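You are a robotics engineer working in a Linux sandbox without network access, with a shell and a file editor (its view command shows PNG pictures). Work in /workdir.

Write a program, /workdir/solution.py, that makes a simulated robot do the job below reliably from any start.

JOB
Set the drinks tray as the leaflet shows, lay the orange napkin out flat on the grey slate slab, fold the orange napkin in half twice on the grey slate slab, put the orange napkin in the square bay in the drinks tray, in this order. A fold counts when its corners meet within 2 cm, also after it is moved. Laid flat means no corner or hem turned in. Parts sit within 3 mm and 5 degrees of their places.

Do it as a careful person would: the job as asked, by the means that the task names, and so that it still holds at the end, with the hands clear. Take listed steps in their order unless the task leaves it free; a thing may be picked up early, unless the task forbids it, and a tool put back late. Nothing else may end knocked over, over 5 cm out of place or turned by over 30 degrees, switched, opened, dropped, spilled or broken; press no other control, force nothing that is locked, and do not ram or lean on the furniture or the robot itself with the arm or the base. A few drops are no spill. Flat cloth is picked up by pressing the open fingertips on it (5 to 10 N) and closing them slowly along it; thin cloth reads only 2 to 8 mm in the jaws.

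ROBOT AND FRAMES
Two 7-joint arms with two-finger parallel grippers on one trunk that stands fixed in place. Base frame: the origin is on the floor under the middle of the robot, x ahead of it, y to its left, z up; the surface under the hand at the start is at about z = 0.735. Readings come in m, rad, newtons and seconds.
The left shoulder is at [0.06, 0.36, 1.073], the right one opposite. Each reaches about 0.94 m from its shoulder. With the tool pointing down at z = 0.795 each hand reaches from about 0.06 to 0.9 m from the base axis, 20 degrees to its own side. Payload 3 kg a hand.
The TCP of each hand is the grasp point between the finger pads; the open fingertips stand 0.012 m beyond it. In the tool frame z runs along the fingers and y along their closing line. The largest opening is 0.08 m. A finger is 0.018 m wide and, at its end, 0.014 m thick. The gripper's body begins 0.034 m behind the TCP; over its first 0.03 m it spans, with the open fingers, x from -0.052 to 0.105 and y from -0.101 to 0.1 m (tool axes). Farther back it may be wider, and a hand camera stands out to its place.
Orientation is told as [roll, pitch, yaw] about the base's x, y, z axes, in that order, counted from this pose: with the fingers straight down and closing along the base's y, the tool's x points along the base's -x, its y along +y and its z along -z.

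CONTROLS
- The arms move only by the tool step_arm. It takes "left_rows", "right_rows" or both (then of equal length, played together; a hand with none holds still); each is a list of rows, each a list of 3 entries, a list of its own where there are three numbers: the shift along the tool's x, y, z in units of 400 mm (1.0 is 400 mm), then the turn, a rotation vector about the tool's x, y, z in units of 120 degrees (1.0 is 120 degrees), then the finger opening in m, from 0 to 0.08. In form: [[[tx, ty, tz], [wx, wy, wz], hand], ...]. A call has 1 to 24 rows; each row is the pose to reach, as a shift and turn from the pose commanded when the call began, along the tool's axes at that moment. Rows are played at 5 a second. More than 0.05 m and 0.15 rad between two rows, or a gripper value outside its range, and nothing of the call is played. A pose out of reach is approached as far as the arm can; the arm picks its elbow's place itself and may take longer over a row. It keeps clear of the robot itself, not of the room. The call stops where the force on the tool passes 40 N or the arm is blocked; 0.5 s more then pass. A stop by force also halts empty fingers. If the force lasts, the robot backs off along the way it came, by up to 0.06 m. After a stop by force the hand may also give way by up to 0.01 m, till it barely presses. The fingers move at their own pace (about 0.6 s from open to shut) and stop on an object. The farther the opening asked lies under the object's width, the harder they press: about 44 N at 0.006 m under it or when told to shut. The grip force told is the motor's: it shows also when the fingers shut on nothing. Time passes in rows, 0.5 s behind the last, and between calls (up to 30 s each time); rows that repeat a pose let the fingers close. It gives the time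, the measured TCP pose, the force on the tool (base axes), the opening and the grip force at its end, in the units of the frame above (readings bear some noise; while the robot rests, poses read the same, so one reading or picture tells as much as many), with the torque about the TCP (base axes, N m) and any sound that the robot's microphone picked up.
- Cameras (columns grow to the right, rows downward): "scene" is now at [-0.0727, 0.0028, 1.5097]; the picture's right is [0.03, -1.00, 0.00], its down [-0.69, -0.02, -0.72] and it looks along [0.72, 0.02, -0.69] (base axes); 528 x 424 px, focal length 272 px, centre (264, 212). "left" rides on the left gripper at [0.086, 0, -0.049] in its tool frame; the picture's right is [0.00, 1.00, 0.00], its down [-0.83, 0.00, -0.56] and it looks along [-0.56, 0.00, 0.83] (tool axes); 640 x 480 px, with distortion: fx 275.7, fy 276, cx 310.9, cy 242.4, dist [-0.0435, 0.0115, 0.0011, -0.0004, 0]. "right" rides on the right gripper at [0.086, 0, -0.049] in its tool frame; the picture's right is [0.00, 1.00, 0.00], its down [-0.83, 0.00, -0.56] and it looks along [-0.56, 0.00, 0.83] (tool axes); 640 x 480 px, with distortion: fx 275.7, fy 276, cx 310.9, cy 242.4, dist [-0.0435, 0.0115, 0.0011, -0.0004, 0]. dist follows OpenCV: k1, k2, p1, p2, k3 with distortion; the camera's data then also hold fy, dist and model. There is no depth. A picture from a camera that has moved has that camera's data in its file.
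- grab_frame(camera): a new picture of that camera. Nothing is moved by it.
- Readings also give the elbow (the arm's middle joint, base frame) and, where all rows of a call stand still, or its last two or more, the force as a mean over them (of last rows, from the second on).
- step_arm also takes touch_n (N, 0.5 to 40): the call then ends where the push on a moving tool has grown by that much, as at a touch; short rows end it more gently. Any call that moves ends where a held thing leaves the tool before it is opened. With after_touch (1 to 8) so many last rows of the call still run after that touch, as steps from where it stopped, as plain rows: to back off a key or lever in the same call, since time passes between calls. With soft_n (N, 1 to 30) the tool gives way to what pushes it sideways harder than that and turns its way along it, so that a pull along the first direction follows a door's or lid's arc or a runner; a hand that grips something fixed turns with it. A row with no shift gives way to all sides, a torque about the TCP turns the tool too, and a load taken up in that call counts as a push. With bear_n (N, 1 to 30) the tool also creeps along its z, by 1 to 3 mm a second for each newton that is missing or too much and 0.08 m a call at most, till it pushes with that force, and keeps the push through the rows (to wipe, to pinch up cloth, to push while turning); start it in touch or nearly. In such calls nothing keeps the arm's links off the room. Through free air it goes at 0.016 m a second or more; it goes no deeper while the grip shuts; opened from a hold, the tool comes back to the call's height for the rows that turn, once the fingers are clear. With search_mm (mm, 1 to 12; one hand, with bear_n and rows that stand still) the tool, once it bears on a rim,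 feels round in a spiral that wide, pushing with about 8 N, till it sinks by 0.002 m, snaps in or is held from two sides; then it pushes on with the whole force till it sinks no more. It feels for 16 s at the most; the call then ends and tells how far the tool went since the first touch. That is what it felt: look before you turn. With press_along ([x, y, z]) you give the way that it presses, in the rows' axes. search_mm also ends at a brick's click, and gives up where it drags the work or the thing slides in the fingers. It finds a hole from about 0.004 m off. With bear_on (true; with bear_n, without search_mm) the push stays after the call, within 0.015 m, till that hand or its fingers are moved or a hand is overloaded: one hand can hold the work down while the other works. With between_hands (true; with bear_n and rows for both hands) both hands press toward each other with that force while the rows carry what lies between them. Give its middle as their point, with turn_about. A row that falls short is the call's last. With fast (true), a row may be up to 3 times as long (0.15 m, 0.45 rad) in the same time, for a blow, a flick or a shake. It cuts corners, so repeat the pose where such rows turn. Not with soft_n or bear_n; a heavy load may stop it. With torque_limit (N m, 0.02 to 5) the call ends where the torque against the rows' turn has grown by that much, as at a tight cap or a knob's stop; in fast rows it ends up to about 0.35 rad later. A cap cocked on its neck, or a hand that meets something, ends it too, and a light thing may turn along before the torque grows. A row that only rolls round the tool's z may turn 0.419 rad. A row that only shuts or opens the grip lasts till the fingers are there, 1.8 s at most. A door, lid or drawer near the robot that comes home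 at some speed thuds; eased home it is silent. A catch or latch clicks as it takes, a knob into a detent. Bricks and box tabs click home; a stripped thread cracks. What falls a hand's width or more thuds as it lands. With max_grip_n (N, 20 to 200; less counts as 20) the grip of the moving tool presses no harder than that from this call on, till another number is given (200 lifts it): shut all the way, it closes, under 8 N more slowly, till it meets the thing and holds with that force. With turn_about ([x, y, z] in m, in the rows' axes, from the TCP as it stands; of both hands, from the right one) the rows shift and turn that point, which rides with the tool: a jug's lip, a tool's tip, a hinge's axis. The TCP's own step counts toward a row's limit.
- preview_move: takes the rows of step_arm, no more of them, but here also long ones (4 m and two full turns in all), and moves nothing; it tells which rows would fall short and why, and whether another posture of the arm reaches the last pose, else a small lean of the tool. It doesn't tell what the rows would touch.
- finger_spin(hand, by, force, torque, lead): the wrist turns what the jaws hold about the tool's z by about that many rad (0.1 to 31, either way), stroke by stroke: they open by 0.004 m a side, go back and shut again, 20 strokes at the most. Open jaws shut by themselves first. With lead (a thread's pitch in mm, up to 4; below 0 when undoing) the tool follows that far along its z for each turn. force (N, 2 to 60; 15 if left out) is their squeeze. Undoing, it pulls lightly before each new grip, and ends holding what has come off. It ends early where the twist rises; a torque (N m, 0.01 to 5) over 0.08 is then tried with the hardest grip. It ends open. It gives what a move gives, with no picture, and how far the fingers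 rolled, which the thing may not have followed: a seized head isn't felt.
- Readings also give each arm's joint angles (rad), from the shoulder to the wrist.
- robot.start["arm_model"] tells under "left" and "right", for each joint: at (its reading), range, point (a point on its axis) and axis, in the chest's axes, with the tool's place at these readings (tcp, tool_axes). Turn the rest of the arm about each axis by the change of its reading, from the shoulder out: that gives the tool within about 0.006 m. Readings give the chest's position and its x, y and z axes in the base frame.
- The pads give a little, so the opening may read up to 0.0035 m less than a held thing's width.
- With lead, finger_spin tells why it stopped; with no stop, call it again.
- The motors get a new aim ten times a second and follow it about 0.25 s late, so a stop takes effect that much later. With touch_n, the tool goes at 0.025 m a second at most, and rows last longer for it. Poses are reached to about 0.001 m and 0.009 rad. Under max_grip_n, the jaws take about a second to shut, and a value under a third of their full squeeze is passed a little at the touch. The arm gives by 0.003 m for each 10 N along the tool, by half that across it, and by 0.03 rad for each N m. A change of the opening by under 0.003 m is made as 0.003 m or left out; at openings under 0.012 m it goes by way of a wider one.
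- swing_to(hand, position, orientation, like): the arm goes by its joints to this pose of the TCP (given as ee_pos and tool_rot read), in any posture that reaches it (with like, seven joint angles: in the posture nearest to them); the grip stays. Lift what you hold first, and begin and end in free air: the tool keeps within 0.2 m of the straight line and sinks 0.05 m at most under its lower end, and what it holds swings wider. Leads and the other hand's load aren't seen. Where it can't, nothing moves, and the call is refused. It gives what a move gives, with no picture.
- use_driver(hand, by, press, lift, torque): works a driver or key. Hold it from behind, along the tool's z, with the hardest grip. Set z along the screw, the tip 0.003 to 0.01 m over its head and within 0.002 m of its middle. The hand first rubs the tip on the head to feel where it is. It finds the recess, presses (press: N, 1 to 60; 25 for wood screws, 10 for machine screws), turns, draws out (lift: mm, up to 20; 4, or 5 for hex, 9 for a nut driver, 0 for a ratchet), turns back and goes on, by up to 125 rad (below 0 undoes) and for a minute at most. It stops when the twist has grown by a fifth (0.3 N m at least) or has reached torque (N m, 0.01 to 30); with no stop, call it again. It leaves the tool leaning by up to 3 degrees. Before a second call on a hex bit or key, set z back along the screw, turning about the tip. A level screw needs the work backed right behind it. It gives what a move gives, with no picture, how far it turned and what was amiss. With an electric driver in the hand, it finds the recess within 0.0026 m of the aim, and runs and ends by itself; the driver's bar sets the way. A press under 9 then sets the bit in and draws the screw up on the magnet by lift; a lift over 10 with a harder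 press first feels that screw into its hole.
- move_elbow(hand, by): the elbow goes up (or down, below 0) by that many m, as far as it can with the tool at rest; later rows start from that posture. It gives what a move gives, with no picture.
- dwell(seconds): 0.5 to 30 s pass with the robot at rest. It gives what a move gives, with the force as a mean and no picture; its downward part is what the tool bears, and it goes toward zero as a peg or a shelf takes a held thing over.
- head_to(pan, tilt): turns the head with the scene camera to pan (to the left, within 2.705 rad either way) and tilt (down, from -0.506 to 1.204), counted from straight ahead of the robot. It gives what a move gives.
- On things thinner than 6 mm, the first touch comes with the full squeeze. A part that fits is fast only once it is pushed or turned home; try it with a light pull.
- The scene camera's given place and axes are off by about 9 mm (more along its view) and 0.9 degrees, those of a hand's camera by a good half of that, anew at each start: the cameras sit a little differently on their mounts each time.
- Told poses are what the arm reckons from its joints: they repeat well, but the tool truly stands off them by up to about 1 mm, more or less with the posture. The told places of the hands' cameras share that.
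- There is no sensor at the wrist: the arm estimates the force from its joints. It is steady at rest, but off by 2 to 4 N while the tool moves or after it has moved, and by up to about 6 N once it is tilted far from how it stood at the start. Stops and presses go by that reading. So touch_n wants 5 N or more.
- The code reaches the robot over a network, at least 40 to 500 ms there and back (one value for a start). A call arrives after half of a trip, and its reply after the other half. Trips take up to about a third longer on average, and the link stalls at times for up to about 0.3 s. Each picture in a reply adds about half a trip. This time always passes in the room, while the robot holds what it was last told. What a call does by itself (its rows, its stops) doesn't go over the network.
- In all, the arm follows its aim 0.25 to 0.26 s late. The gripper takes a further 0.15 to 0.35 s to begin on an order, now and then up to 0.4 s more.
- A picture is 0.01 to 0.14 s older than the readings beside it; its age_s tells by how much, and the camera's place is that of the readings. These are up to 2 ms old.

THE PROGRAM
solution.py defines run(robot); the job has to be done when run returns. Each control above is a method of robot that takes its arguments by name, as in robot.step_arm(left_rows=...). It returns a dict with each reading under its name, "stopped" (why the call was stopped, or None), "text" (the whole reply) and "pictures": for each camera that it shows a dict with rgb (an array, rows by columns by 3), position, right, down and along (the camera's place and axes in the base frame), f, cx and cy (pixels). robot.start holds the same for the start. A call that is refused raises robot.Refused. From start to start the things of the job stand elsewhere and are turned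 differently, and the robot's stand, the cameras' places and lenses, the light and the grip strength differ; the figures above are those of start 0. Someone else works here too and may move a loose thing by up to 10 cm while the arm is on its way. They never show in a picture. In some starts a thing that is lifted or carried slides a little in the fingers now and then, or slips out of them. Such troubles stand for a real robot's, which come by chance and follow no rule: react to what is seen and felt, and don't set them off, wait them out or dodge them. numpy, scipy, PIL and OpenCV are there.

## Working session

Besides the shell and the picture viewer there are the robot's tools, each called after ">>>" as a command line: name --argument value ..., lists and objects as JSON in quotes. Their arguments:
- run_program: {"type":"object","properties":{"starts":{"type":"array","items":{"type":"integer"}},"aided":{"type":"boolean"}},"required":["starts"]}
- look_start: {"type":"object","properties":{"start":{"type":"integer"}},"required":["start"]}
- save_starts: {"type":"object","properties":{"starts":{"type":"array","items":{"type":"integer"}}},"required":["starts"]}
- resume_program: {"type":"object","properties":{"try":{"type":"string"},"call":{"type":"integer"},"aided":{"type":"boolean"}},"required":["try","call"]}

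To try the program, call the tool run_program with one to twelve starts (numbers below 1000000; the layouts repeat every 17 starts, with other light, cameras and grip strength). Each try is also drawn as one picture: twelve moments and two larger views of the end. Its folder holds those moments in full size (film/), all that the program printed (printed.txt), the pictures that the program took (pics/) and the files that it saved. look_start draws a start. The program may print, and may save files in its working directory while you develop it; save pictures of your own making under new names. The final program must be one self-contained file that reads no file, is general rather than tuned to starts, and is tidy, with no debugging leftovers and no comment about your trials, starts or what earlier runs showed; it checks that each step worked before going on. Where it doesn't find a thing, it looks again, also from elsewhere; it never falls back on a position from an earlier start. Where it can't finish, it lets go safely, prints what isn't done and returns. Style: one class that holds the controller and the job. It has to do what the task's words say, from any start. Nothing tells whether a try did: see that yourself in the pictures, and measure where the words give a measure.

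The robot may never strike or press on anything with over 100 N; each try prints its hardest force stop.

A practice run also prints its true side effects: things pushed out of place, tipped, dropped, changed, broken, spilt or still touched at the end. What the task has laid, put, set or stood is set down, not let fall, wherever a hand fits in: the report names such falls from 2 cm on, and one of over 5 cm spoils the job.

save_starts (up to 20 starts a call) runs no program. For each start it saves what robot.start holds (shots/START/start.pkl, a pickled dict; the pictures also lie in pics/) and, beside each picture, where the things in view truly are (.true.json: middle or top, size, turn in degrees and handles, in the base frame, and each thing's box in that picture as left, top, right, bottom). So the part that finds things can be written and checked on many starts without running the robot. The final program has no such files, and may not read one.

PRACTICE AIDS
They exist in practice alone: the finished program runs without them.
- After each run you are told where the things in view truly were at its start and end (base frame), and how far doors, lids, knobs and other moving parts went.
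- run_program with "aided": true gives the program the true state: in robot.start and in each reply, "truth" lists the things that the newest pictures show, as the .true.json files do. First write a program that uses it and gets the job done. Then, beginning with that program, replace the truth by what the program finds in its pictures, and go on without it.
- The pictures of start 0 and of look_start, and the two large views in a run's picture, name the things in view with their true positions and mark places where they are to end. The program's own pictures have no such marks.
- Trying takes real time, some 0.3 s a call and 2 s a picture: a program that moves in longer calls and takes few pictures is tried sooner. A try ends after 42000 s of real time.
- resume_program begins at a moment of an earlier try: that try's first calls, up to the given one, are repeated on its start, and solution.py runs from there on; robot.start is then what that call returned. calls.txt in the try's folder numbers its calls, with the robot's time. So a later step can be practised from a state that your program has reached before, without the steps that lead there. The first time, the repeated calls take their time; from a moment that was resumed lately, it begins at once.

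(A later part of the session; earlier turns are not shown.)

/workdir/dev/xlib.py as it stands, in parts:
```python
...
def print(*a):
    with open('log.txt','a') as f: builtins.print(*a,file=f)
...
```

>>> run_program --starts '[238,239,240,241,242,243,244,245,246,247,248,249]'

```text
start 238: the program ran to its end; ended at 1128 s after 495 calls; force stops 0; side effects: none; picture: runs/077_start238/film.png
truly, at the start (base frame, m): walnut drinks tray middle [0.782, -0.018, 0.746], turned 80.0 degrees; walnut wine decanter middle [0.858, -0.311, 0.799], turned -165.0 degrees; amber glass stopper middle [0.745, -0.262, 0.753], turned -100.0 degrees; green liqueur glass middle [0.532, -0.031, 0.762], turned 97.0 degrees; green liqueur glass middle [0.566, 0.134, 0.762], turned 172.0 degrees; green liqueur glass middle [0.595, -0.088, 0.762], turned -99.0 degrees; green liqueur glass middle [0.598, -0.011, 0.762], turned 92.0 degrees; green liqueur glass middle [0.544, -0.296, 0.762], turned -6.0 degrees; green liqueur glass middle [0.606, -0.21, 0.762], turned -73.0 degrees; yellow olive pot middle [0.63, -0.286, 0.759], turned 2.0 degrees; yellow pot lid middle [0.574, -0.374, 0.75], turned -114.0 degrees; orange napkin middle [0.7, 0.343, 0.751], its own corners [[0.73, 0.403, 0.736], [0.717, 0.276, 0.736], [0.732, 0.311, 0.766], [0.619, 0.429, 0.736]], 31% lying open; grey slate slab top [0.72, 0.313, 0.735], turned 0.0 degrees; square bay in the drinks tray top [0.765, -0.111, 0.743], turned 80.0 degrees; wooden stopper ring middle [0.738, -0.342, 0.743], turned -90.0 degrees
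truly, at the end (base frame, m): walnut drinks tray middle [0.782, -0.018, 0.746], turned 80.0 degrees; walnut wine decanter middle [0.742, 0.026, 0.807], turned 165.0 degrees; amber glass stopper middle [0.742, 0.026, 0.875], turned -32.0 degrees; green liqueur glass middle [0.736, 0.097, 0.77], turned 119.0 degrees; green liqueur glass middle [0.809, 0.142, 0.77], turned 180.0 degrees; green liqueur glass middle [0.872, 0.131, 0.77], turned -128.0 degrees; green liqueur glass middle [0.8, 0.087, 0.77], turned 122.0 degrees; green liqueur glass middle [0.746, 0.152, 0.77], turned -14.0 degrees; green liqueur glass middle [0.863, 0.076, 0.77], turned -110.0 degrees; yellow olive pot middle [0.837, 0.01, 0.767], turned -88.0 degrees; yellow pot lid middle [0.837, 0.011, 0.799], turned 172.0 degrees; orange napkin middle [0.757, -0.112, 0.747], its own corners [[0.685, -0.163, 0.75], [0.686, -0.161, 0.744], [0.685, -0.162, 0.748], [0.679, -0.161, 0.75]], 26% lying open; grey slate slab top [0.72, 0.313, 0.735], turned 0.0 degrees; square bay in the drinks tray top [0.765, -0.111, 0.743], turned 80.0 degrees; small round cheese middle [0.58, 0.742, 0.756], turned 120.0 degrees; green roof middle [0.645, 0.597, 0.759], turned -90.0 degrees

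start 239: the program ran to its end; ended at 1868 s after 728 calls; force stops 0; side effects: none; picture: runs/077_start239/film.png
truly, at the start (base frame, m): walnut drinks tray middle [0.784, -0.059, 0.746], turned -89.0 degrees; walnut wine decanter middle [0.973, -0.33, 0.799], turned -107.0 degrees; amber glass stopper middle [0.834, -0.371, 0.754], turned -84.0 degrees; green liqueur glass middle [0.594, 0.109, 0.762], turned 97.0 degrees; green liqueur glass middle [0.589, 0.049, 0.762], turned -99.0 degrees; green liqueur glass middle [0.61, -0.146, 0.762], turned -162.0 degrees; green liqueur glass middle [0.573, -0.317, 0.762], turned 8.0 degrees; green liqueur glass middle [0.806, -0.31, 0.762], turned 171.0 degrees; green liqueur glass middle [0.562, -0.227, 0.762], turned -165.0 degrees; yellow olive pot middle [0.56, -0.058, 0.759], turned 144.0 degrees; yellow pot lid middle [0.657, -0.32, 0.75], turned -22.0 degrees; orange napkin middle [0.666, 0.261, 0.752], its own corners [[0.658, 0.32, 0.736], [0.726, 0.219, 0.736], [0.704, 0.271, 0.776], [0.581, 0.305, 0.735]], 28% lying open; square bay in the drinks tray top [0.782, 0.036, 0.743], turned -89.0 degrees; wooden stopper ring middle [0.834, -0.371, 0.743], turned -84.0 degrees
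truly, at the end (base frame, m): walnut drinks tray middle [0.784, -0.059, 0.746], turned -89.0 degrees; walnut wine decanter middle [0.829, -0.095, 0.807], turned -134.0 degrees; amber glass stopper middle [0.829, -0.095, 0.874], turned -178.0 degrees; green liqueur glass middle [0.784, -0.164, 0.77], turned 75.0 degrees; green liqueur glass middle [0.722, -0.222, 0.77], turned 66.0 degrees; green liqueur glass middle [0.85, -0.22, 0.77], turned -169.0 degrees; green liqueur glass middle [0.787, -0.22, 0.77], turned 8.0 degrees; green liqueur glass middle [0.849, -0.163, 0.77], turned 172.0 degrees; green liqueur glass middle [0.721, -0.165, 0.77], turned 173.0 degrees; yellow olive pot middle [0.734, -0.096, 0.767], turned 107.0 degrees; yellow pot lid middle [0.734, -0.096, 0.799], turned 8.0 degrees; orange napkin middle [0.776, 0.031, 0.746], its own corners [[0.711, -0.03, 0.75], [0.709, -0.024, 0.744], [0.718, -0.034, 0.752], [0.711, -0.033, 0.753]], 27% lying open; grey slate slab top [0.72, 0.313, 0.735], turned 0.0 degrees; square bay in the drinks tray top [0.782, 0.036, 0.743], turned -89.0 degrees; small round cheese middle [0.58, 0.742, 0.756], turned 120.0 degrees; green roof middle [0.645, 0.597, 0.759], turned -90.0 degrees

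start 240: the program ran to its end; ended at 1209 s after 478 calls; force stops 0; side effects: none; picture: runs/077_start240/film.png
truly, at the start (base frame, m): walnut drinks tray middle [0.768, -0.121, 0.746], turned 89.0 degrees; walnut wine decanter middle [0.834, -0.383, 0.799], turned -37.0 degrees; amber glass stopper middle [0.655, -0.351, 0.753], turned 99.0 degrees; green liqueur glass middle [0.524, -0.009, 0.762], turned -158.0 degrees; green liqueur glass middle [0.607, -0.051, 0.762], turned -98.0 degrees; green liqueur glass middle [0.612, -0.175, 0.762], turned 101.0 degrees; green liqueur glass middle [0.569, 0.068, 0.762], turned -89.0 degrees; green liqueur glass middle [0.612, -0.257, 0.762], turned -163.0 degrees; green liqueur glass middle [0.525, -0.321, 0.762], turned -138.0 degrees; yellow olive pot middle [0.654, -0.425, 0.759], turned -81.0 degrees; yellow pot lid middle [0.567, -0.409, 0.75], turned -79.0 degrees; orange napkin middle [0.711, 0.222, 0.752], its own corners [[0.747, 0.256, 0.736], [0.753, 0.17, 0.764], [0.749, 0.187, 0.766], [0.68, 0.33, 0.736]], 30% lying open; grey slate slab top [0.72, 0.263, 0.735], turned 0.0 degrees; square bay in the drinks tray top [0.766, -0.216, 0.743], turned 89.0 degrees; wooden stopper ring middle [0.738, -0.392, 0.743], turned -90.0 degrees; green roof middle [0.645, 0.547, 0.759], turned -90.0 degrees
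truly, at the end (base frame, m): walnut drinks tray middle [0.768, -0.121, 0.746], turned 89.0 degrees; walnut wine decanter middle [0.723, -0.086, 0.807], turned -12.0 degrees; amber glass stopper middle [0.723, -0.086, 0.874], turned 85.0 degrees; green liqueur glass middle [0.706, -0.014, 0.77], turned -143.0 degrees; green liqueur glass middle [0.835, 0.04, 0.77], turned -165.0 degrees; green liqueur glass middle [0.834, -0.016, 0.77], turned 124.0 degrees; green liqueur glass middle [0.771, 0.04, 0.77], turned -68.0 degrees; green liqueur glass middle [0.77, -0.015, 0.77], turned -143.0 degrees; green liqueur glass middle [0.708, 0.043, 0.77], turned 116.0 degrees; yellow olive pot middle [0.819, -0.086, 0.767], turned -59.0 degrees; yellow pot lid middle [0.819, -0.087, 0.799], turned -56.0 degrees; orange napkin middle [0.762, -0.222, 0.746], its own corners [[0.693, -0.278, 0.75], [0.702, -0.284, 0.744], [0.702, -0.284, 0.747], [0.69, -0.281, 0.747]], 26% lying open; grey slate slab top [0.72, 0.263, 0.735], turned 0.0 degrees; square bay in the drinks tray top [0.766, -0.216, 0.743], turned 89.0 degrees; small round cheese middle [0.58, 0.692, 0.756], turned 120.0 degrees; green roof middle [0.645, 0.547, 0.759], turned -90.0 degrees

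start 241: the program ran to its end; ended at 1338 s after 531 calls; force stops 0; side effects: none; picture: runs/077_start241/film.png
truly, at the start (base frame, m): walnut drinks tray middle [0.796, -0.043, 0.746], turned -87.0 degrees; walnut wine decanter middle [0.932, -0.327, 0.799], turned 167.0 degrees; amber glass stopper middle [0.736, -0.292, 0.754], turned -81.0 degrees; green liqueur glass middle [0.637, 0.107, 0.762], turned -52.0 degrees; green liqueur glass middle [0.574, -0.005, 0.762], turned -92.0 degrees; green liqueur glass middle [0.61, -0.161, 0.762], turned 88.0 degrees; green liqueur glass middle [0.629, -0.069, 0.762], turned -168.0 degrees; green liqueur glass middle [0.54, -0.11, 0.762], turned 18.0 degrees; green liqueur glass middle [0.652, -0.307, 0.762], turned -118.0 degrees; yellow olive pot middle [0.819, -0.303, 0.759], turned 5.0 degrees; yellow pot lid middle [0.563, -0.26, 0.75], turned -92.0 degrees; orange napkin middle [0.712, 0.366, 0.751], its own corners [[0.708, 0.426, 0.736], [0.778, 0.365, 0.736], [0.714, 0.301, 0.736], [0.622, 0.434, 0.736]], 33% lying open; grey slate slab top [0.72, 0.313, 0.735], turned 0.0 degrees; square bay in the drinks tray top [0.791, 0.052, 0.743], turned -87.0 degrees; brass acorn cap middle [0.785, 0.515, 0.747], turned -90.0 degrees; green roof middle [0.645, 0.597, 0.759], turned -90.0 degrees
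truly, at the end (base frame, m): walnut drinks tray middle [0.796, -0.043, 0.746], turned -87.0 degrees; walnut wine decanter middle [0.845, -0.076, 0.807], turned 160.0 degrees; amber glass stopper middle [0.846, -0.076, 0.876], turned -52.0 degrees; green liqueur glass middle [0.87, -0.202, 0.77], turned -52.0 degrees; green liqueur glass middle [0.738, -0.153, 0.77], turned -129.0 degrees; green liqueur glass middle [0.805, -0.205, 0.77], turned 43.0 degrees; green liqueur glass middle [0.802, -0.149, 0.77], turned -155.0 degrees; green liqueur glass middle [0.742, -0.208, 0.77], turned -5.0 degrees; green liqueur glass middle [0.865, -0.145, 0.77], turned -110.0 degrees; yellow olive pot middle [0.749, -0.082, 0.767], turned -17.0 degrees; yellow pot lid middle [0.748, -0.081, 0.799], turned -145.0 degrees; orange napkin middle [0.787, 0.044, 0.747], its own corners [[0.726, -0.015, 0.744], [0.721, -0.017, 0.755], [0.72, -0.02, 0.747], [0.723, -0.014, 0.745]], 25% lying open; grey slate slab top [0.72, 0.313, 0.735], turned 0.0 degrees; square bay in the drinks tray top [0.79, 0.052, 0.743], turned -87.0 degrees; small round cheese middle [0.58, 0.742, 0.756], turned 120.0 degrees; green roof middle [0.645, 0.597, 0.759], turned -90.0 degrees

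start 242: the program ran to its end; ended at 1518 s after 585 calls; force stops 0; side effects: none; picture: runs/077_start242/film.png
truly, at the start (base frame, m): walnut drinks tray middle [0.787, -0.091, 0.746], turned -95.0 degrees; walnut wine decanter middle [0.877, -0.354, 0.799], turned -11.0 degrees; amber glass stopper middle [0.614, -0.13, 0.753], turned 113.0 degrees; green liqueur glass middle [0.559, 0.097, 0.762], turned -105.0 degrees; green liqueur glass middle [0.621, 0.028, 0.762], turned 128.0 degrees; green liqueur glass middle [0.628, -0.059, 0.762], turned 58.0 degrees; green liqueur glass middle [0.547, -0.119, 0.762], turned 57.0 degrees; green liqueur glass middle [0.622, -0.281, 0.762], turned 0.0 degrees; green liqueur glass middle [0.628, -0.203, 0.762], turned -123.0 degrees; yellow olive pot middle [0.668, -0.357, 0.759], turned -78.0 degrees; yellow pot lid middle [0.577, -0.367, 0.75], turned 25.0 degrees; orange napkin middle [0.728, 0.286, 0.75], its own corners [[0.766, 0.341, 0.736], [0.786, 0.238, 0.736], [0.677, 0.166, 0.736], [0.679, 0.39, 0.737]], 40% lying open; grey slate slab top [0.72, 0.313, 0.735], turned 0.0 degrees; square bay in the drinks tray top [0.795, 0.003, 0.743], turned -95.0 degrees; wooden stopper ring middle [0.738, -0.342, 0.743], turned -90.0 degrees
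truly, at the end (base frame, m): walnut drinks tray middle [0.787, -0.091, 0.746], turned -95.0 degrees; walnut wine decanter middle [0.83, -0.131, 0.807], turned -18.0 degrees; amber glass stopper middle [0.83, -0.131, 0.875], turned -133.0 degrees; green liqueur glass middle [0.715, -0.192, 0.77], turned -155.0 degrees; green liqueur glass middle [0.779, -0.198, 0.77], turned 120.0 degrees; green liqueur glass middle [0.775, -0.253, 0.77], turned 88.0 degrees; green liqueur glass middle [0.711, -0.248, 0.77], turned 33.0 degrees; green liqueur glass middle [0.838, -0.258, 0.77], turned 7.0 degrees; green liqueur glass middle [0.843, -0.202, 0.77], turned -115.0 degrees; yellow olive pot middle [0.735, -0.124, 0.767], turned -108.0 degrees; yellow pot lid middle [0.734, -0.124, 0.799], turned 48.0 degrees; orange napkin middle [0.79, -0.002, 0.746], its own corners [[0.722, -0.055, 0.749], [0.718, -0.049, 0.746], [0.715, -0.048, 0.748], [0.717, -0.051, 0.749]], 27% lying open; grey slate slab top [0.72, 0.313, 0.735], turned 0.0 degrees; square bay in the drinks tray top [0.795, 0.003, 0.743], turned -95.0 degrees; small round cheese middle [0.58, 0.742, 0.756], turned 120.0 degrees; green roof middle [0.645, 0.597, 0.759], turned -90.0 degrees

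start 243: the program ran to its end; ended at 3057 s after 1171 calls; force stops 0; side effects: none; picture: runs/077_start243/film.png
truly, at the start (base frame, m): walnut drinks tray middle [0.797, 0.003, 0.746], turned 90.0 degrees; walnut wine decanter middle [0.843, -0.369, 0.799], turned 52.0 degrees; amber glass stopper middle [0.926, -0.279, 0.753], turned -37.0 degrees; green liqueur glass middle [0.557, 0.003, 0.762], turned -32.0 degrees; green liqueur glass middle [0.633, 0.037, 0.762], turned 76.0 degrees; green liqueur glass middle [0.766, -0.281, 0.762], turned 75.0 degrees; green liqueur glass middle [0.621, -0.059, 0.762], turned 174.0 degrees; green liqueur glass middle [0.601, -0.139, 0.762], turned -96.0 degrees; green liqueur glass middle [0.623, -0.248, 0.762], turned -113.0 degrees; yellow olive pot middle [0.664, -0.352, 0.759], turned -106.0 degrees; yellow pot lid middle [0.571, -0.369, 0.75], turned -63.0 degrees; orange napkin middle [0.715, 0.344, 0.754], its own corners [[0.753, 0.38, 0.736], [0.753, 0.28, 0.75], [0.736, 0.302, 0.783], [0.684, 0.44, 0.738]], 25% lying open; grey slate slab top [0.72, 0.313, 0.735], turned 0.0 degrees; square bay in the drinks tray top [0.798, -0.092, 0.743], turned 90.0 degrees; wooden stopper ring middle [0.738, -0.342, 0.743], turned -90.0 degrees
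truly, at the end (base frame, m): walnut drinks tray middle [0.797, 0.003, 0.746], turned 90.0 degrees; walnut wine decanter middle [0.751, 0.039, 0.807], turned 47.0 degrees; amber glass stopper middle [0.751, 0.039, 0.875], turned -35.0 degrees; green liqueur glass middle [0.795, 0.166, 0.77], turned -1.0 degrees; green liqueur glass middle [0.86, 0.166, 0.77], turned 47.0 degrees; green liqueur glass middle [0.733, 0.109, 0.77], turned 90.0 degrees; green liqueur glass middle [0.797, 0.11, 0.77], turned 144.0 degrees; green liqueur glass middle [0.86, 0.109, 0.77], turned -119.0 degrees; green liqueur glass middle [0.731, 0.164, 0.77], turned -106.0 degrees; yellow olive pot middle [0.846, 0.04, 0.767], turned -78.0 degrees; yellow pot lid middle [0.846, 0.04, 0.799], turned -37.0 degrees; orange napkin middle [0.793, -0.099, 0.748], its own corners [[0.729, -0.152, 0.744], [0.729, -0.154, 0.746], [0.717, -0.156, 0.747], [0.726, -0.156, 0.747]], 27% lying open; grey slate slab top [0.72, 0.313, 0.735], turned 0.0 degrees; square bay in the drinks tray top [0.798, -0.092, 0.743], turned 90.0 degrees; small round cheese middle [0.58, 0.742, 0.756], turned 120.0 degrees; green roof middle [0.645, 0.597, 0.759], turned -90.0 degrees

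start 244: the program ran to its end; ended at 3104 s after 1188 calls; force stops 0; side effects: none; picture: runs/077_start244/film.png
truly, at the start (base frame, m): walnut drinks tray middle [0.784, 0.026, 0.746], turned 84.0 degrees; walnut wine decanter middle [0.866, -0.254, 0.799], turned -49.0 degrees; amber glass stopper middle [0.676, -0.226, 0.754], turned -113.0 degrees; green liqueur glass middle [0.597, 0.161, 0.762], turned -55.0 degrees; green liqueur glass middle [0.536, 0.058, 0.762], turned -69.0 degrees; green liqueur glass middle [0.607, 0.055, 0.762], turned 174.0 degrees; green liqueur glass middle [0.568, -0.043, 0.762], turned 148.0 degrees; green liqueur glass middle [0.613, -0.131, 0.762], turned -89.0 degrees; green liqueur glass middle [0.587, -0.191, 0.762], turned -71.0 degrees; yellow olive pot middle [0.658, -0.309, 0.759], turned -86.0 degrees; yellow pot lid middle [0.573, -0.287, 0.75], turned -155.0 degrees; orange napkin middle [0.657, 0.37, 0.75], its own corners [[0.692, 0.431, 0.736], [0.697, 0.324, 0.75], [0.679, 0.343, 0.788], [0.585, 0.461, 0.736]], 33% lying open; grey slate slab top [0.72, 0.363, 0.735], turned 0.0 degrees; square bay in the drinks tray top [0.774, -0.069, 0.743], turned 84.0 degrees; wooden stopper ring middle [0.676, -0.226, 0.743], turned -113.0 degrees; brass acorn cap middle [0.785, 0.565, 0.747], turned -90.0 degrees
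truly, at the end (base frame, m): walnut drinks tray middle [0.784, 0.026, 0.746], turned 84.0 degrees; walnut wine decanter middle [0.742, 0.067, 0.807], turned -39.0 degrees; amber glass stopper middle [0.743, 0.067, 0.876], turned -75.0 degrees; green liqueur glass middle [0.86, 0.124, 0.77], turned -78.0 degrees; green liqueur glass middle [0.739, 0.194, 0.77], turned -54.0 degrees; green liqueur glass middle [0.797, 0.131, 0.77], turned -179.0 degrees; green liqueur glass middle [0.733, 0.138, 0.77], turned -145.0 degrees; green liqueur glass middle [0.867, 0.18, 0.77], turned -67.0 degrees; green liqueur glass middle [0.802, 0.187, 0.77], turned -38.0 degrees; yellow olive pot middle [0.838, 0.056, 0.767], turned -94.0 degrees; yellow pot lid middle [0.838, 0.056, 0.799], turned -170.0 degrees; orange napkin middle [0.766, -0.072, 0.747], its own corners [[0.697, -0.122, 0.744], [0.701, -0.126, 0.755], [0.688, -0.123, 0.746], [0.7, -0.126, 0.744]], 26% lying open; grey slate slab top [0.72, 0.363, 0.735], turned 0.0 degrees; square bay in the drinks tray top [0.774, -0.069, 0.743], turned 84.0 degrees; green roof middle [0.645, 0.647, 0.759], turned -90.0 degrees; small round cheese middle [0.58, 0.792, 0.756], turned 120.0 degrees

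start 245: the program ran to its end; ended at 1289 s after 493 calls; force stops 0; side effects: none; picture: runs/077_start245/film.png
truly, at the start (base frame, m): walnut drinks tray middle [0.796, -0.062, 0.746], turned -95.0 degrees; walnut wine decanter middle [0.809, -0.423, 0.799], turned 0.0 degrees; amber glass stopper middle [0.839, -0.353, 0.753], turned 96.0 degrees; green liqueur glass middle [0.626, -0.166, 0.762], turned 102.0 degrees; green liqueur glass middle [0.645, -0.313, 0.762], turned 56.0 degrees; green liqueur glass middle [0.619, 0.042, 0.762], turned -50.0 degrees; green liqueur glass middle [0.562, -0.064, 0.762], turned 146.0 degrees; green liqueur glass middle [0.558, -0.181, 0.762], turned -93.0 degrees; green liqueur glass middle [0.556, -0.262, 0.762], turned 139.0 degrees; yellow olive pot middle [0.721, -0.313, 0.759], turned -95.0 degrees; yellow pot lid middle [0.602, -0.403, 0.75], turned 170.0 degrees; orange napkin middle [0.685, 0.235, 0.756], its own corners [[0.687, 0.289, 0.736], [0.732, 0.204, 0.742], [0.737, 0.234, 0.766], [0.595, 0.302, 0.736]], 26% lying open; square bay in the drinks tray top [0.805, 0.033, 0.743], turned -95.0 degrees; wooden stopper ring middle [0.738, -0.392, 0.743], turned -90.0 degrees
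truly, at the end (base frame, m): walnut drinks tray middle [0.796, -0.062, 0.746], turned -95.0 degrees; walnut wine decanter middle [0.839, -0.102, 0.807], turned 24.0 degrees; amber glass stopper middle [0.838, -0.102, 0.874], turned 109.0 degrees; green liqueur glass middle [0.845, -0.229, 0.77], turned 102.0 degrees; green liqueur glass middle [0.85, -0.174, 0.77], turned 35.0 degrees; green liqueur glass middle [0.787, -0.168, 0.77], turned -97.0 degrees; green liqueur glass middle [0.782, -0.223, 0.77], turned 116.0 degrees; green liqueur glass middle [0.723, -0.163, 0.77], turned -120.0 degrees; green liqueur glass middle [0.718, -0.218, 0.77], turned 159.0 degrees; yellow olive pot middle [0.742, -0.094, 0.767], turned -96.0 degrees; yellow pot lid middle [0.742, -0.095, 0.799], turned 165.0 degrees; orange napkin middle [0.799, 0.028, 0.746], its own corners [[0.734, -0.025, 0.749], [0.726, -0.026, 0.744], [0.726, -0.024, 0.745], [0.724, -0.022, 0.746]], 26% lying open; grey slate slab top [0.72, 0.263, 0.735], turned 0.0 degrees; square bay in the drinks tray top [0.805, 0.032, 0.743], turned -95.0 degrees; small round cheese middle [0.58, 0.692, 0.756], turned 120.0 degrees; green roof middle [0.645, 0.547, 0.759], turned -90.0 degrees

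start 246: the program ran to its end; ended at 1052 s after 460 calls; force stops 0; side effects: none; picture: runs/077_start246/film.png
truly, at the start (base frame, m): walnut drinks tray middle [0.793, 0.004, 0.746], turned -88.0 degrees; walnut wine decanter middle [0.907, -0.344, 0.799], turned 169.0 degrees; amber glass stopper middle [0.617, -0.217, 0.753], turned -92.0 degrees; green liqueur glass middle [0.596, 0.097, 0.762], turned -56.0 degrees; green liqueur glass middle [0.628, -0.077, 0.762], turned 160.0 degrees; green liqueur glass middle [0.526, 0.054, 0.762], turned 71.0 degrees; green liqueur glass middle [0.555, -0.261, 0.762], turned -85.0 degrees; green liqueur glass middle [0.55, -0.09, 0.762], turned 7.0 degrees; green liqueur glass middle [0.602, 0.004, 0.762], turned -50.0 degrees; yellow olive pot middle [0.771, -0.268, 0.759], turned -87.0 degrees; yellow pot lid middle [0.692, -0.273, 0.75], turned 161.0 degrees; orange napkin middle [0.647, 0.312, 0.752], its own corners [[0.67, 0.363, 0.736], [0.694, 0.277, 0.736], [0.654, 0.297, 0.772], [0.587, 0.408, 0.736]], 33% lying open; grey slate slab top [0.72, 0.313, 0.735], turned 0.0 degrees; square bay in the drinks tray top [0.789, 0.099, 0.743], turned -88.0 degrees; wooden stopper ring middle [0.738, -0.342, 0.743], turned -90.0 degrees
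truly, at the end (base frame, m): walnut drinks tray middle [0.793, 0.004, 0.746], turned -88.0 degrees; walnut wine decanter middle [0.841, -0.03, 0.807], turned -176.0 degrees; amber glass stopper middle [0.841, -0.03, 0.874], turned 4.0 degrees; green liqueur glass middle [0.864, -0.155, 0.77], turned -19.0 degrees; green liqueur glass middle [0.861, -0.1, 0.77], turned 168.0 degrees; green liqueur glass middle [0.736, -0.16, 0.77], turned 40.0 degrees; green liqueur glass middle [0.799, -0.158, 0.77], turned -85.0 degrees; green liqueur glass middle [0.734, -0.104, 0.77], turned -22.0 degrees; green liqueur glass middle [0.798, -0.101, 0.77], turned -96.0 degrees; yellow olive pot middle [0.745, -0.034, 0.767], turned -94.0 degrees; yellow pot lid middle [0.744, -0.034, 0.799], turned 160.0 degrees; orange napkin middle [0.788, 0.096, 0.747], its own corners [[0.727, 0.035, 0.745], [0.735, 0.032, 0.744], [0.718, 0.045, 0.753], [0.717, 0.034, 0.744]], 27% lying open; grey slate slab top [0.72, 0.313, 0.735], turned 0.0 degrees; square bay in the drinks tray top [0.789, 0.099, 0.743], turned -88.0 degrees; small round cheese middle [0.58, 0.742, 0.756], turned 120.0 degrees; green roof middle [0.645, 0.597, 0.759], turned -90.0 degrees

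start 247: the program ran to its end; ended at 1553 s after 590 calls; force stops 0; side effects: none; picture: runs/077_start247/film.png
truly, at the start (base frame, m): walnut drinks tray middle [0.803, -0.017, 0.746], turned 87.0 degrees; walnut wine decanter middle [0.884, -0.361, 0.799], turned -11.0 degrees; amber glass stopper middle [0.697, -0.4, 0.753], turned -45.0 degrees; green liqueur glass middle [0.561, 0.101, 0.762], turned -4.0 degrees; green liqueur glass middle [0.64, 0.024, 0.762], turned -141.0 degrees; green liqueur glass middle [0.56, -0.046, 0.762], turned -86.0 degrees; green liqueur glass middle [0.599, -0.128, 0.762], turned 152.0 degrees; green liqueur glass middle [0.615, -0.254, 0.762], turned 70.0 degrees; green liqueur glass middle [0.554, -0.198, 0.762], turned -175.0 degrees; yellow olive pot middle [0.65, -0.333, 0.759], turned -87.0 degrees; yellow pot lid middle [0.566, -0.366, 0.75], turned 29.0 degrees; orange napkin middle [0.692, 0.366, 0.75], its own corners [[0.723, 0.416, 0.736], [0.732, 0.325, 0.748], [0.63, 0.233, 0.736], [0.643, 0.466, 0.736]], 40% lying open; grey slate slab top [0.72, 0.313, 0.735], turned 0.0 degrees; square bay in the drinks tray top [0.798, -0.112, 0.743], turned 87.0 degrees; wooden stopper ring middle [0.738, -0.342, 0.743], turned -90.0 degrees
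truly, at the end (base frame, m): walnut drinks tray middle [0.803, -0.017, 0.746], turned 87.0 degrees; walnut wine decanter middle [0.759, 0.021, 0.807], turned -25.0 degrees; amber glass stopper middle [0.76, 0.02, 0.875], turned 49.0 degrees; green liqueur glass middle [0.808, 0.088, 0.77], turned -26.0 degrees; green liqueur glass middle [0.873, 0.084, 0.77], turned 142.0 degrees; green liqueur glass middle [0.813, 0.145, 0.77], turned -56.0 degrees; green liqueur glass middle [0.876, 0.142, 0.77], turned -156.0 degrees; green liqueur glass middle [0.745, 0.091, 0.77], turned 128.0 degrees; green liqueur glass middle [0.748, 0.148, 0.77], turned -137.0 degrees; yellow olive pot middle [0.854, 0.016, 0.767], turned -169.0 degrees; yellow pot lid middle [0.854, 0.015, 0.799], turned -31.0 degrees; orange napkin middle [0.792, -0.115, 0.746], its own corners [[0.716, -0.161, 0.748], [0.721, -0.167, 0.744], [0.723, -0.168, 0.748], [0.718, -0.168, 0.748]], 26% lying open; grey slate slab top [0.72, 0.313, 0.735], turned 0.0 degrees; square bay in the drinks tray top [0.797, -0.112, 0.743], turned 87.0 degrees; small round cheese middle [0.58, 0.742, 0.756], turned 120.0 degrees; green roof middle [0.645, 0.597, 0.759], turned -90.0 degrees

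start 248: the program ran to its end; ended at 1192 s after 504 calls; force stops 0; side effects: none; picture: runs/077_start248/film.png
truly, at the start (base frame, m): walnut drinks tray middle [0.801, -0.05, 0.746], turned -91.0 degrees; walnut wine decanter middle [0.888, -0.373, 0.799], turned 174.0 degrees; amber glass stopper middle [0.852, -0.294, 0.753], turned -105.0 degrees; green liqueur glass middle [0.636, 0.05, 0.762], turned -133.0 degrees; green liqueur glass middle [0.622, -0.015, 0.762], turned -96.0 degrees; green liqueur glass middle [0.533, 0.066, 0.762], turned 41.0 degrees; green liqueur glass middle [0.622, -0.116, 0.762], turned 70.0 degrees; green liqueur glass middle [0.553, -0.155, 0.762], turned 115.0 degrees; green liqueur glass middle [0.907, -0.304, 0.762], turned 174.0 degrees; yellow olive pot middle [0.635, -0.347, 0.759], turned 26.0 degrees; yellow pot lid middle [0.587, -0.241, 0.75], turned 91.0 degrees; orange napkin middle [0.643, 0.247, 0.751], its own corners [[0.661, 0.297, 0.736], [0.706, 0.228, 0.751], [0.694, 0.243, 0.757], [0.561, 0.328, 0.736]], 31% lying open; grey slate slab top [0.72, 0.313, 0.735], turned 0.0 degrees; square bay in the drinks tray top [0.803, 0.045, 0.743], turned -91.0 degrees; wooden stopper ring middle [0.738, -0.342, 0.743], turned -90.0 degrees
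truly, at the end (base frame, m): walnut drinks tray middle [0.8, -0.05, 0.746], turned -92.0 degrees; walnut wine decanter middle [0.846, -0.087, 0.807], turned 179.0 degrees; amber glass stopper middle [0.846, -0.087, 0.875], turned -65.0 degrees; green liqueur glass middle [0.861, -0.214, 0.77], turned -121.0 degrees; green liqueur glass middle [0.797, -0.213, 0.77], turned -67.0 degrees; green liqueur glass middle [0.732, -0.21, 0.77], turned 79.0 degrees; green liqueur glass middle [0.797, -0.156, 0.77], turned 62.0 degrees; green liqueur glass middle [0.733, -0.154, 0.77], turned 85.0 degrees; green liqueur glass middle [0.862, -0.158, 0.77], turned -141.0 degrees; yellow olive pot middle [0.749, -0.084, 0.767], turned 20.0 degrees; yellow pot lid middle [0.75, -0.085, 0.799], turned 78.0 degrees; orange napkin middle [0.798, 0.04, 0.747], its own corners [[0.726, -0.007, 0.744], [0.735, -0.014, 0.744], [0.719, 0.0, 0.752], [0.722, -0.014, 0.744]], 27% lying open; grey slate slab top [0.72, 0.313, 0.735], turned 0.0 degrees; square bay in the drinks tray top [0.803, 0.045, 0.743], turned -92.0 degrees; small round cheese middle [0.58, 0.742, 0.756], turned 120.0 degrees; green roof middle [0.645, 0.597, 0.759], turned -90.0 degrees

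start 249: the program ran to its end; ended at 1254 s after 456 calls; force stops 0; side effects: none; picture: runs/077_start249/film.png
truly, at the start (base frame, m): walnut drinks tray middle [0.787, -0.067, 0.746], turned -94.0 degrees; walnut wine decanter middle [0.807, -0.332, 0.799], turned -94.0 degrees; amber glass stopper middle [0.735, -0.323, 0.754], turned -86.0 degrees; green liqueur glass middle [0.598, 0.119, 0.762], turned -100.0 degrees; green liqueur glass middle [0.607, 0.017, 0.762], turned 115.0 degrees; green liqueur glass middle [0.534, 0.018, 0.762], turned 168.0 degrees; green liqueur glass middle [0.569, -0.131, 0.762], turned 104.0 degrees; green liqueur glass middle [0.534, -0.219, 0.762], turned -2.0 degrees; green liqueur glass middle [0.604, -0.21, 0.762], turned -153.0 degrees; yellow olive pot middle [0.67, -0.368, 0.759], turned -89.0 degrees; yellow pot lid middle [0.58, -0.338, 0.75], turned -36.0 degrees; orange napkin middle [0.685, 0.237, 0.75], its own corners [[0.693, 0.295, 0.736], [0.732, 0.222, 0.738], [0.739, 0.235, 0.761], [0.588, 0.304, 0.736]], 30% lying open; grey slate slab top [0.72, 0.313, 0.735], turned 0.0 degrees; square bay in the drinks tray top [0.793, 0.028, 0.743], turned -94.0 degrees; green roof middle [0.645, 0.597, 0.759], turned -90.0 degrees; brass acorn cap middle [0.785, 0.515, 0.747], turned -90.0 degrees
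truly, at the end (base frame, m): walnut drinks tray middle [0.787, -0.067, 0.746], turned -94.0 degrees; walnut wine decanter middle [0.831, -0.106, 0.807], turned -72.0 degrees; amber glass stopper middle [0.831, -0.106, 0.875], turned -3.0 degrees; green liqueur glass middle [0.779, -0.174, 0.77], turned -139.0 degrees; green liqueur glass middle [0.844, -0.178, 0.77], turned 137.0 degrees; green liqueur glass middle [0.716, -0.169, 0.77], turned 123.0 degrees; green liqueur glass middle [0.775, -0.23, 0.77], turned 81.0 degrees; green liqueur glass middle [0.712, -0.224, 0.77], turned -19.0 degrees; green liqueur glass middle [0.84, -0.232, 0.77], turned -152.0 degrees; yellow olive pot middle [0.735, -0.1, 0.767], turned -97.0 degrees; yellow pot lid middle [0.734, -0.1, 0.799], turned -43.0 degrees; orange napkin middle [0.787, 0.023, 0.747], its own corners [[0.72, -0.03, 0.749], [0.717, -0.032, 0.744], [0.715, -0.026, 0.744], [0.714, -0.03, 0.748]], 26% lying open; grey slate slab top [0.72, 0.313, 0.735], turned 0.0 degrees; square bay in the drinks tray top [0.793, 0.028, 0.743], turned -94.0 degrees; small round cheese middle [0.58, 0.742, 0.756], turned 120.0 degrees; green roof middle [0.645, 0.597, 0.759], turned -90.0 degrees
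```

```bash
cd /workdir; cmp solution.py dev/final077.py && echo same; cat > dev/gaps3.py <<'E'
import numpy as np
E={238:[[0.685,-0.163,0.75],[0.686,-0.161,0.744],[0.685,-0.162,0.748],[0.679,-0.161,0.75]],
239:[[0.711,-0.03,0.75],[0.709,-0.024,0.744],[0.718,-0.034,0.752],[0.711,-0.033,0.753]],
240:[[0.693,-0.278,0.75],[0.702,-0.284,0.744],[0.702,-0.284,0.747],[0.69,-0.281,0.747]],
241:[[0.726,-0.015,0.744],[0.721,-0.017,0.755],[0.72,-0.02,0.747],[0.723,-0.014,0.745]],
242:[[0.722,-0.055,0.749],[0.718,-0.049,0.746],[0.715,-0.048,0.748],[0.717,-0.051,0.749]],
243:[[0.729,-0.152,0.744],[0.729,-0.154,0.746],[0.717,-0.156,0.747],[0.726,-0.156,0.747]],
244:[[0.697,-0.122,0.744],[0.701,-0.126,0.755],[0.688,-0.123,0.746],[0.7,-0.126,0.744]],
245:[[0.734,-0.025,0.749],[0.726,-0.026,0.744],[0.726,-0.024,0.745],[0.724,-0.022,0.746]],
246:[[0.727,0.035,0.745],[0.735,0.032,0.744],[0.718,0.045,0.753],[0.717,0.034,0.744]],
247:[[0.716,-0.161,0.748],[0.721,-0.167,0.744],[0.723,-0.168,0.748],[0.718,-0.168,0.748]],
248:[[0.726,-0.007,0.744],[0.735,-0.014,0.744],[0.719,0.0,0.752],[0.722,-0.014,0.744]],
249:[[0.72,-0.03,0.749],[0.717,-0.032,0.744],[0.715,-0.026,0.744],[0.714,-0.03,0.748]]}
for k,C in E.items():
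    C=np.array(C); D=np.linalg.norm(C[:,None]-C[None],axis=-1); print(k,np.round(D.max()*1e3,1),np.round(np.linalg.norm((C[:,None]-C[None])[...,:2],axis=-1).max()*1e3,1)); print(np.round(D*1e3,0)) if D.max()>.019 else None
E
python3 dev/gaps3.py; for s in $(seq 238 249); do echo == $s; cat runs/077_start$s/printed.txt | head -5 | cut -c1-200; done
```

```text
same
238 9.2 7.0
239 15.7 13.5
240 12.7 12.4
241 12.2 7.8
242 9.9 9.9
243 13.0 12.6
244 16.1 13.3
245 10.9 10.4
246 23.2 21.4
[[ 0.  9. 16. 10.]
 [ 9.  0. 23. 18.]
 [16. 23.  0. 14.]
 [10. 18. 14.  0.]]
247 9.9 9.9
248 22.7 21.3
[[ 0. 11. 13.  8.]
 [11.  0. 23. 13.]
 [13. 23.  0. 16.]
 [ 8. 13. 16.  0.]]
249 8.1 6.4
== 238
== 239
== 240
== 241
== 242
== 243
== 244
== 245
== 246
== 247
== 248
== 249
```

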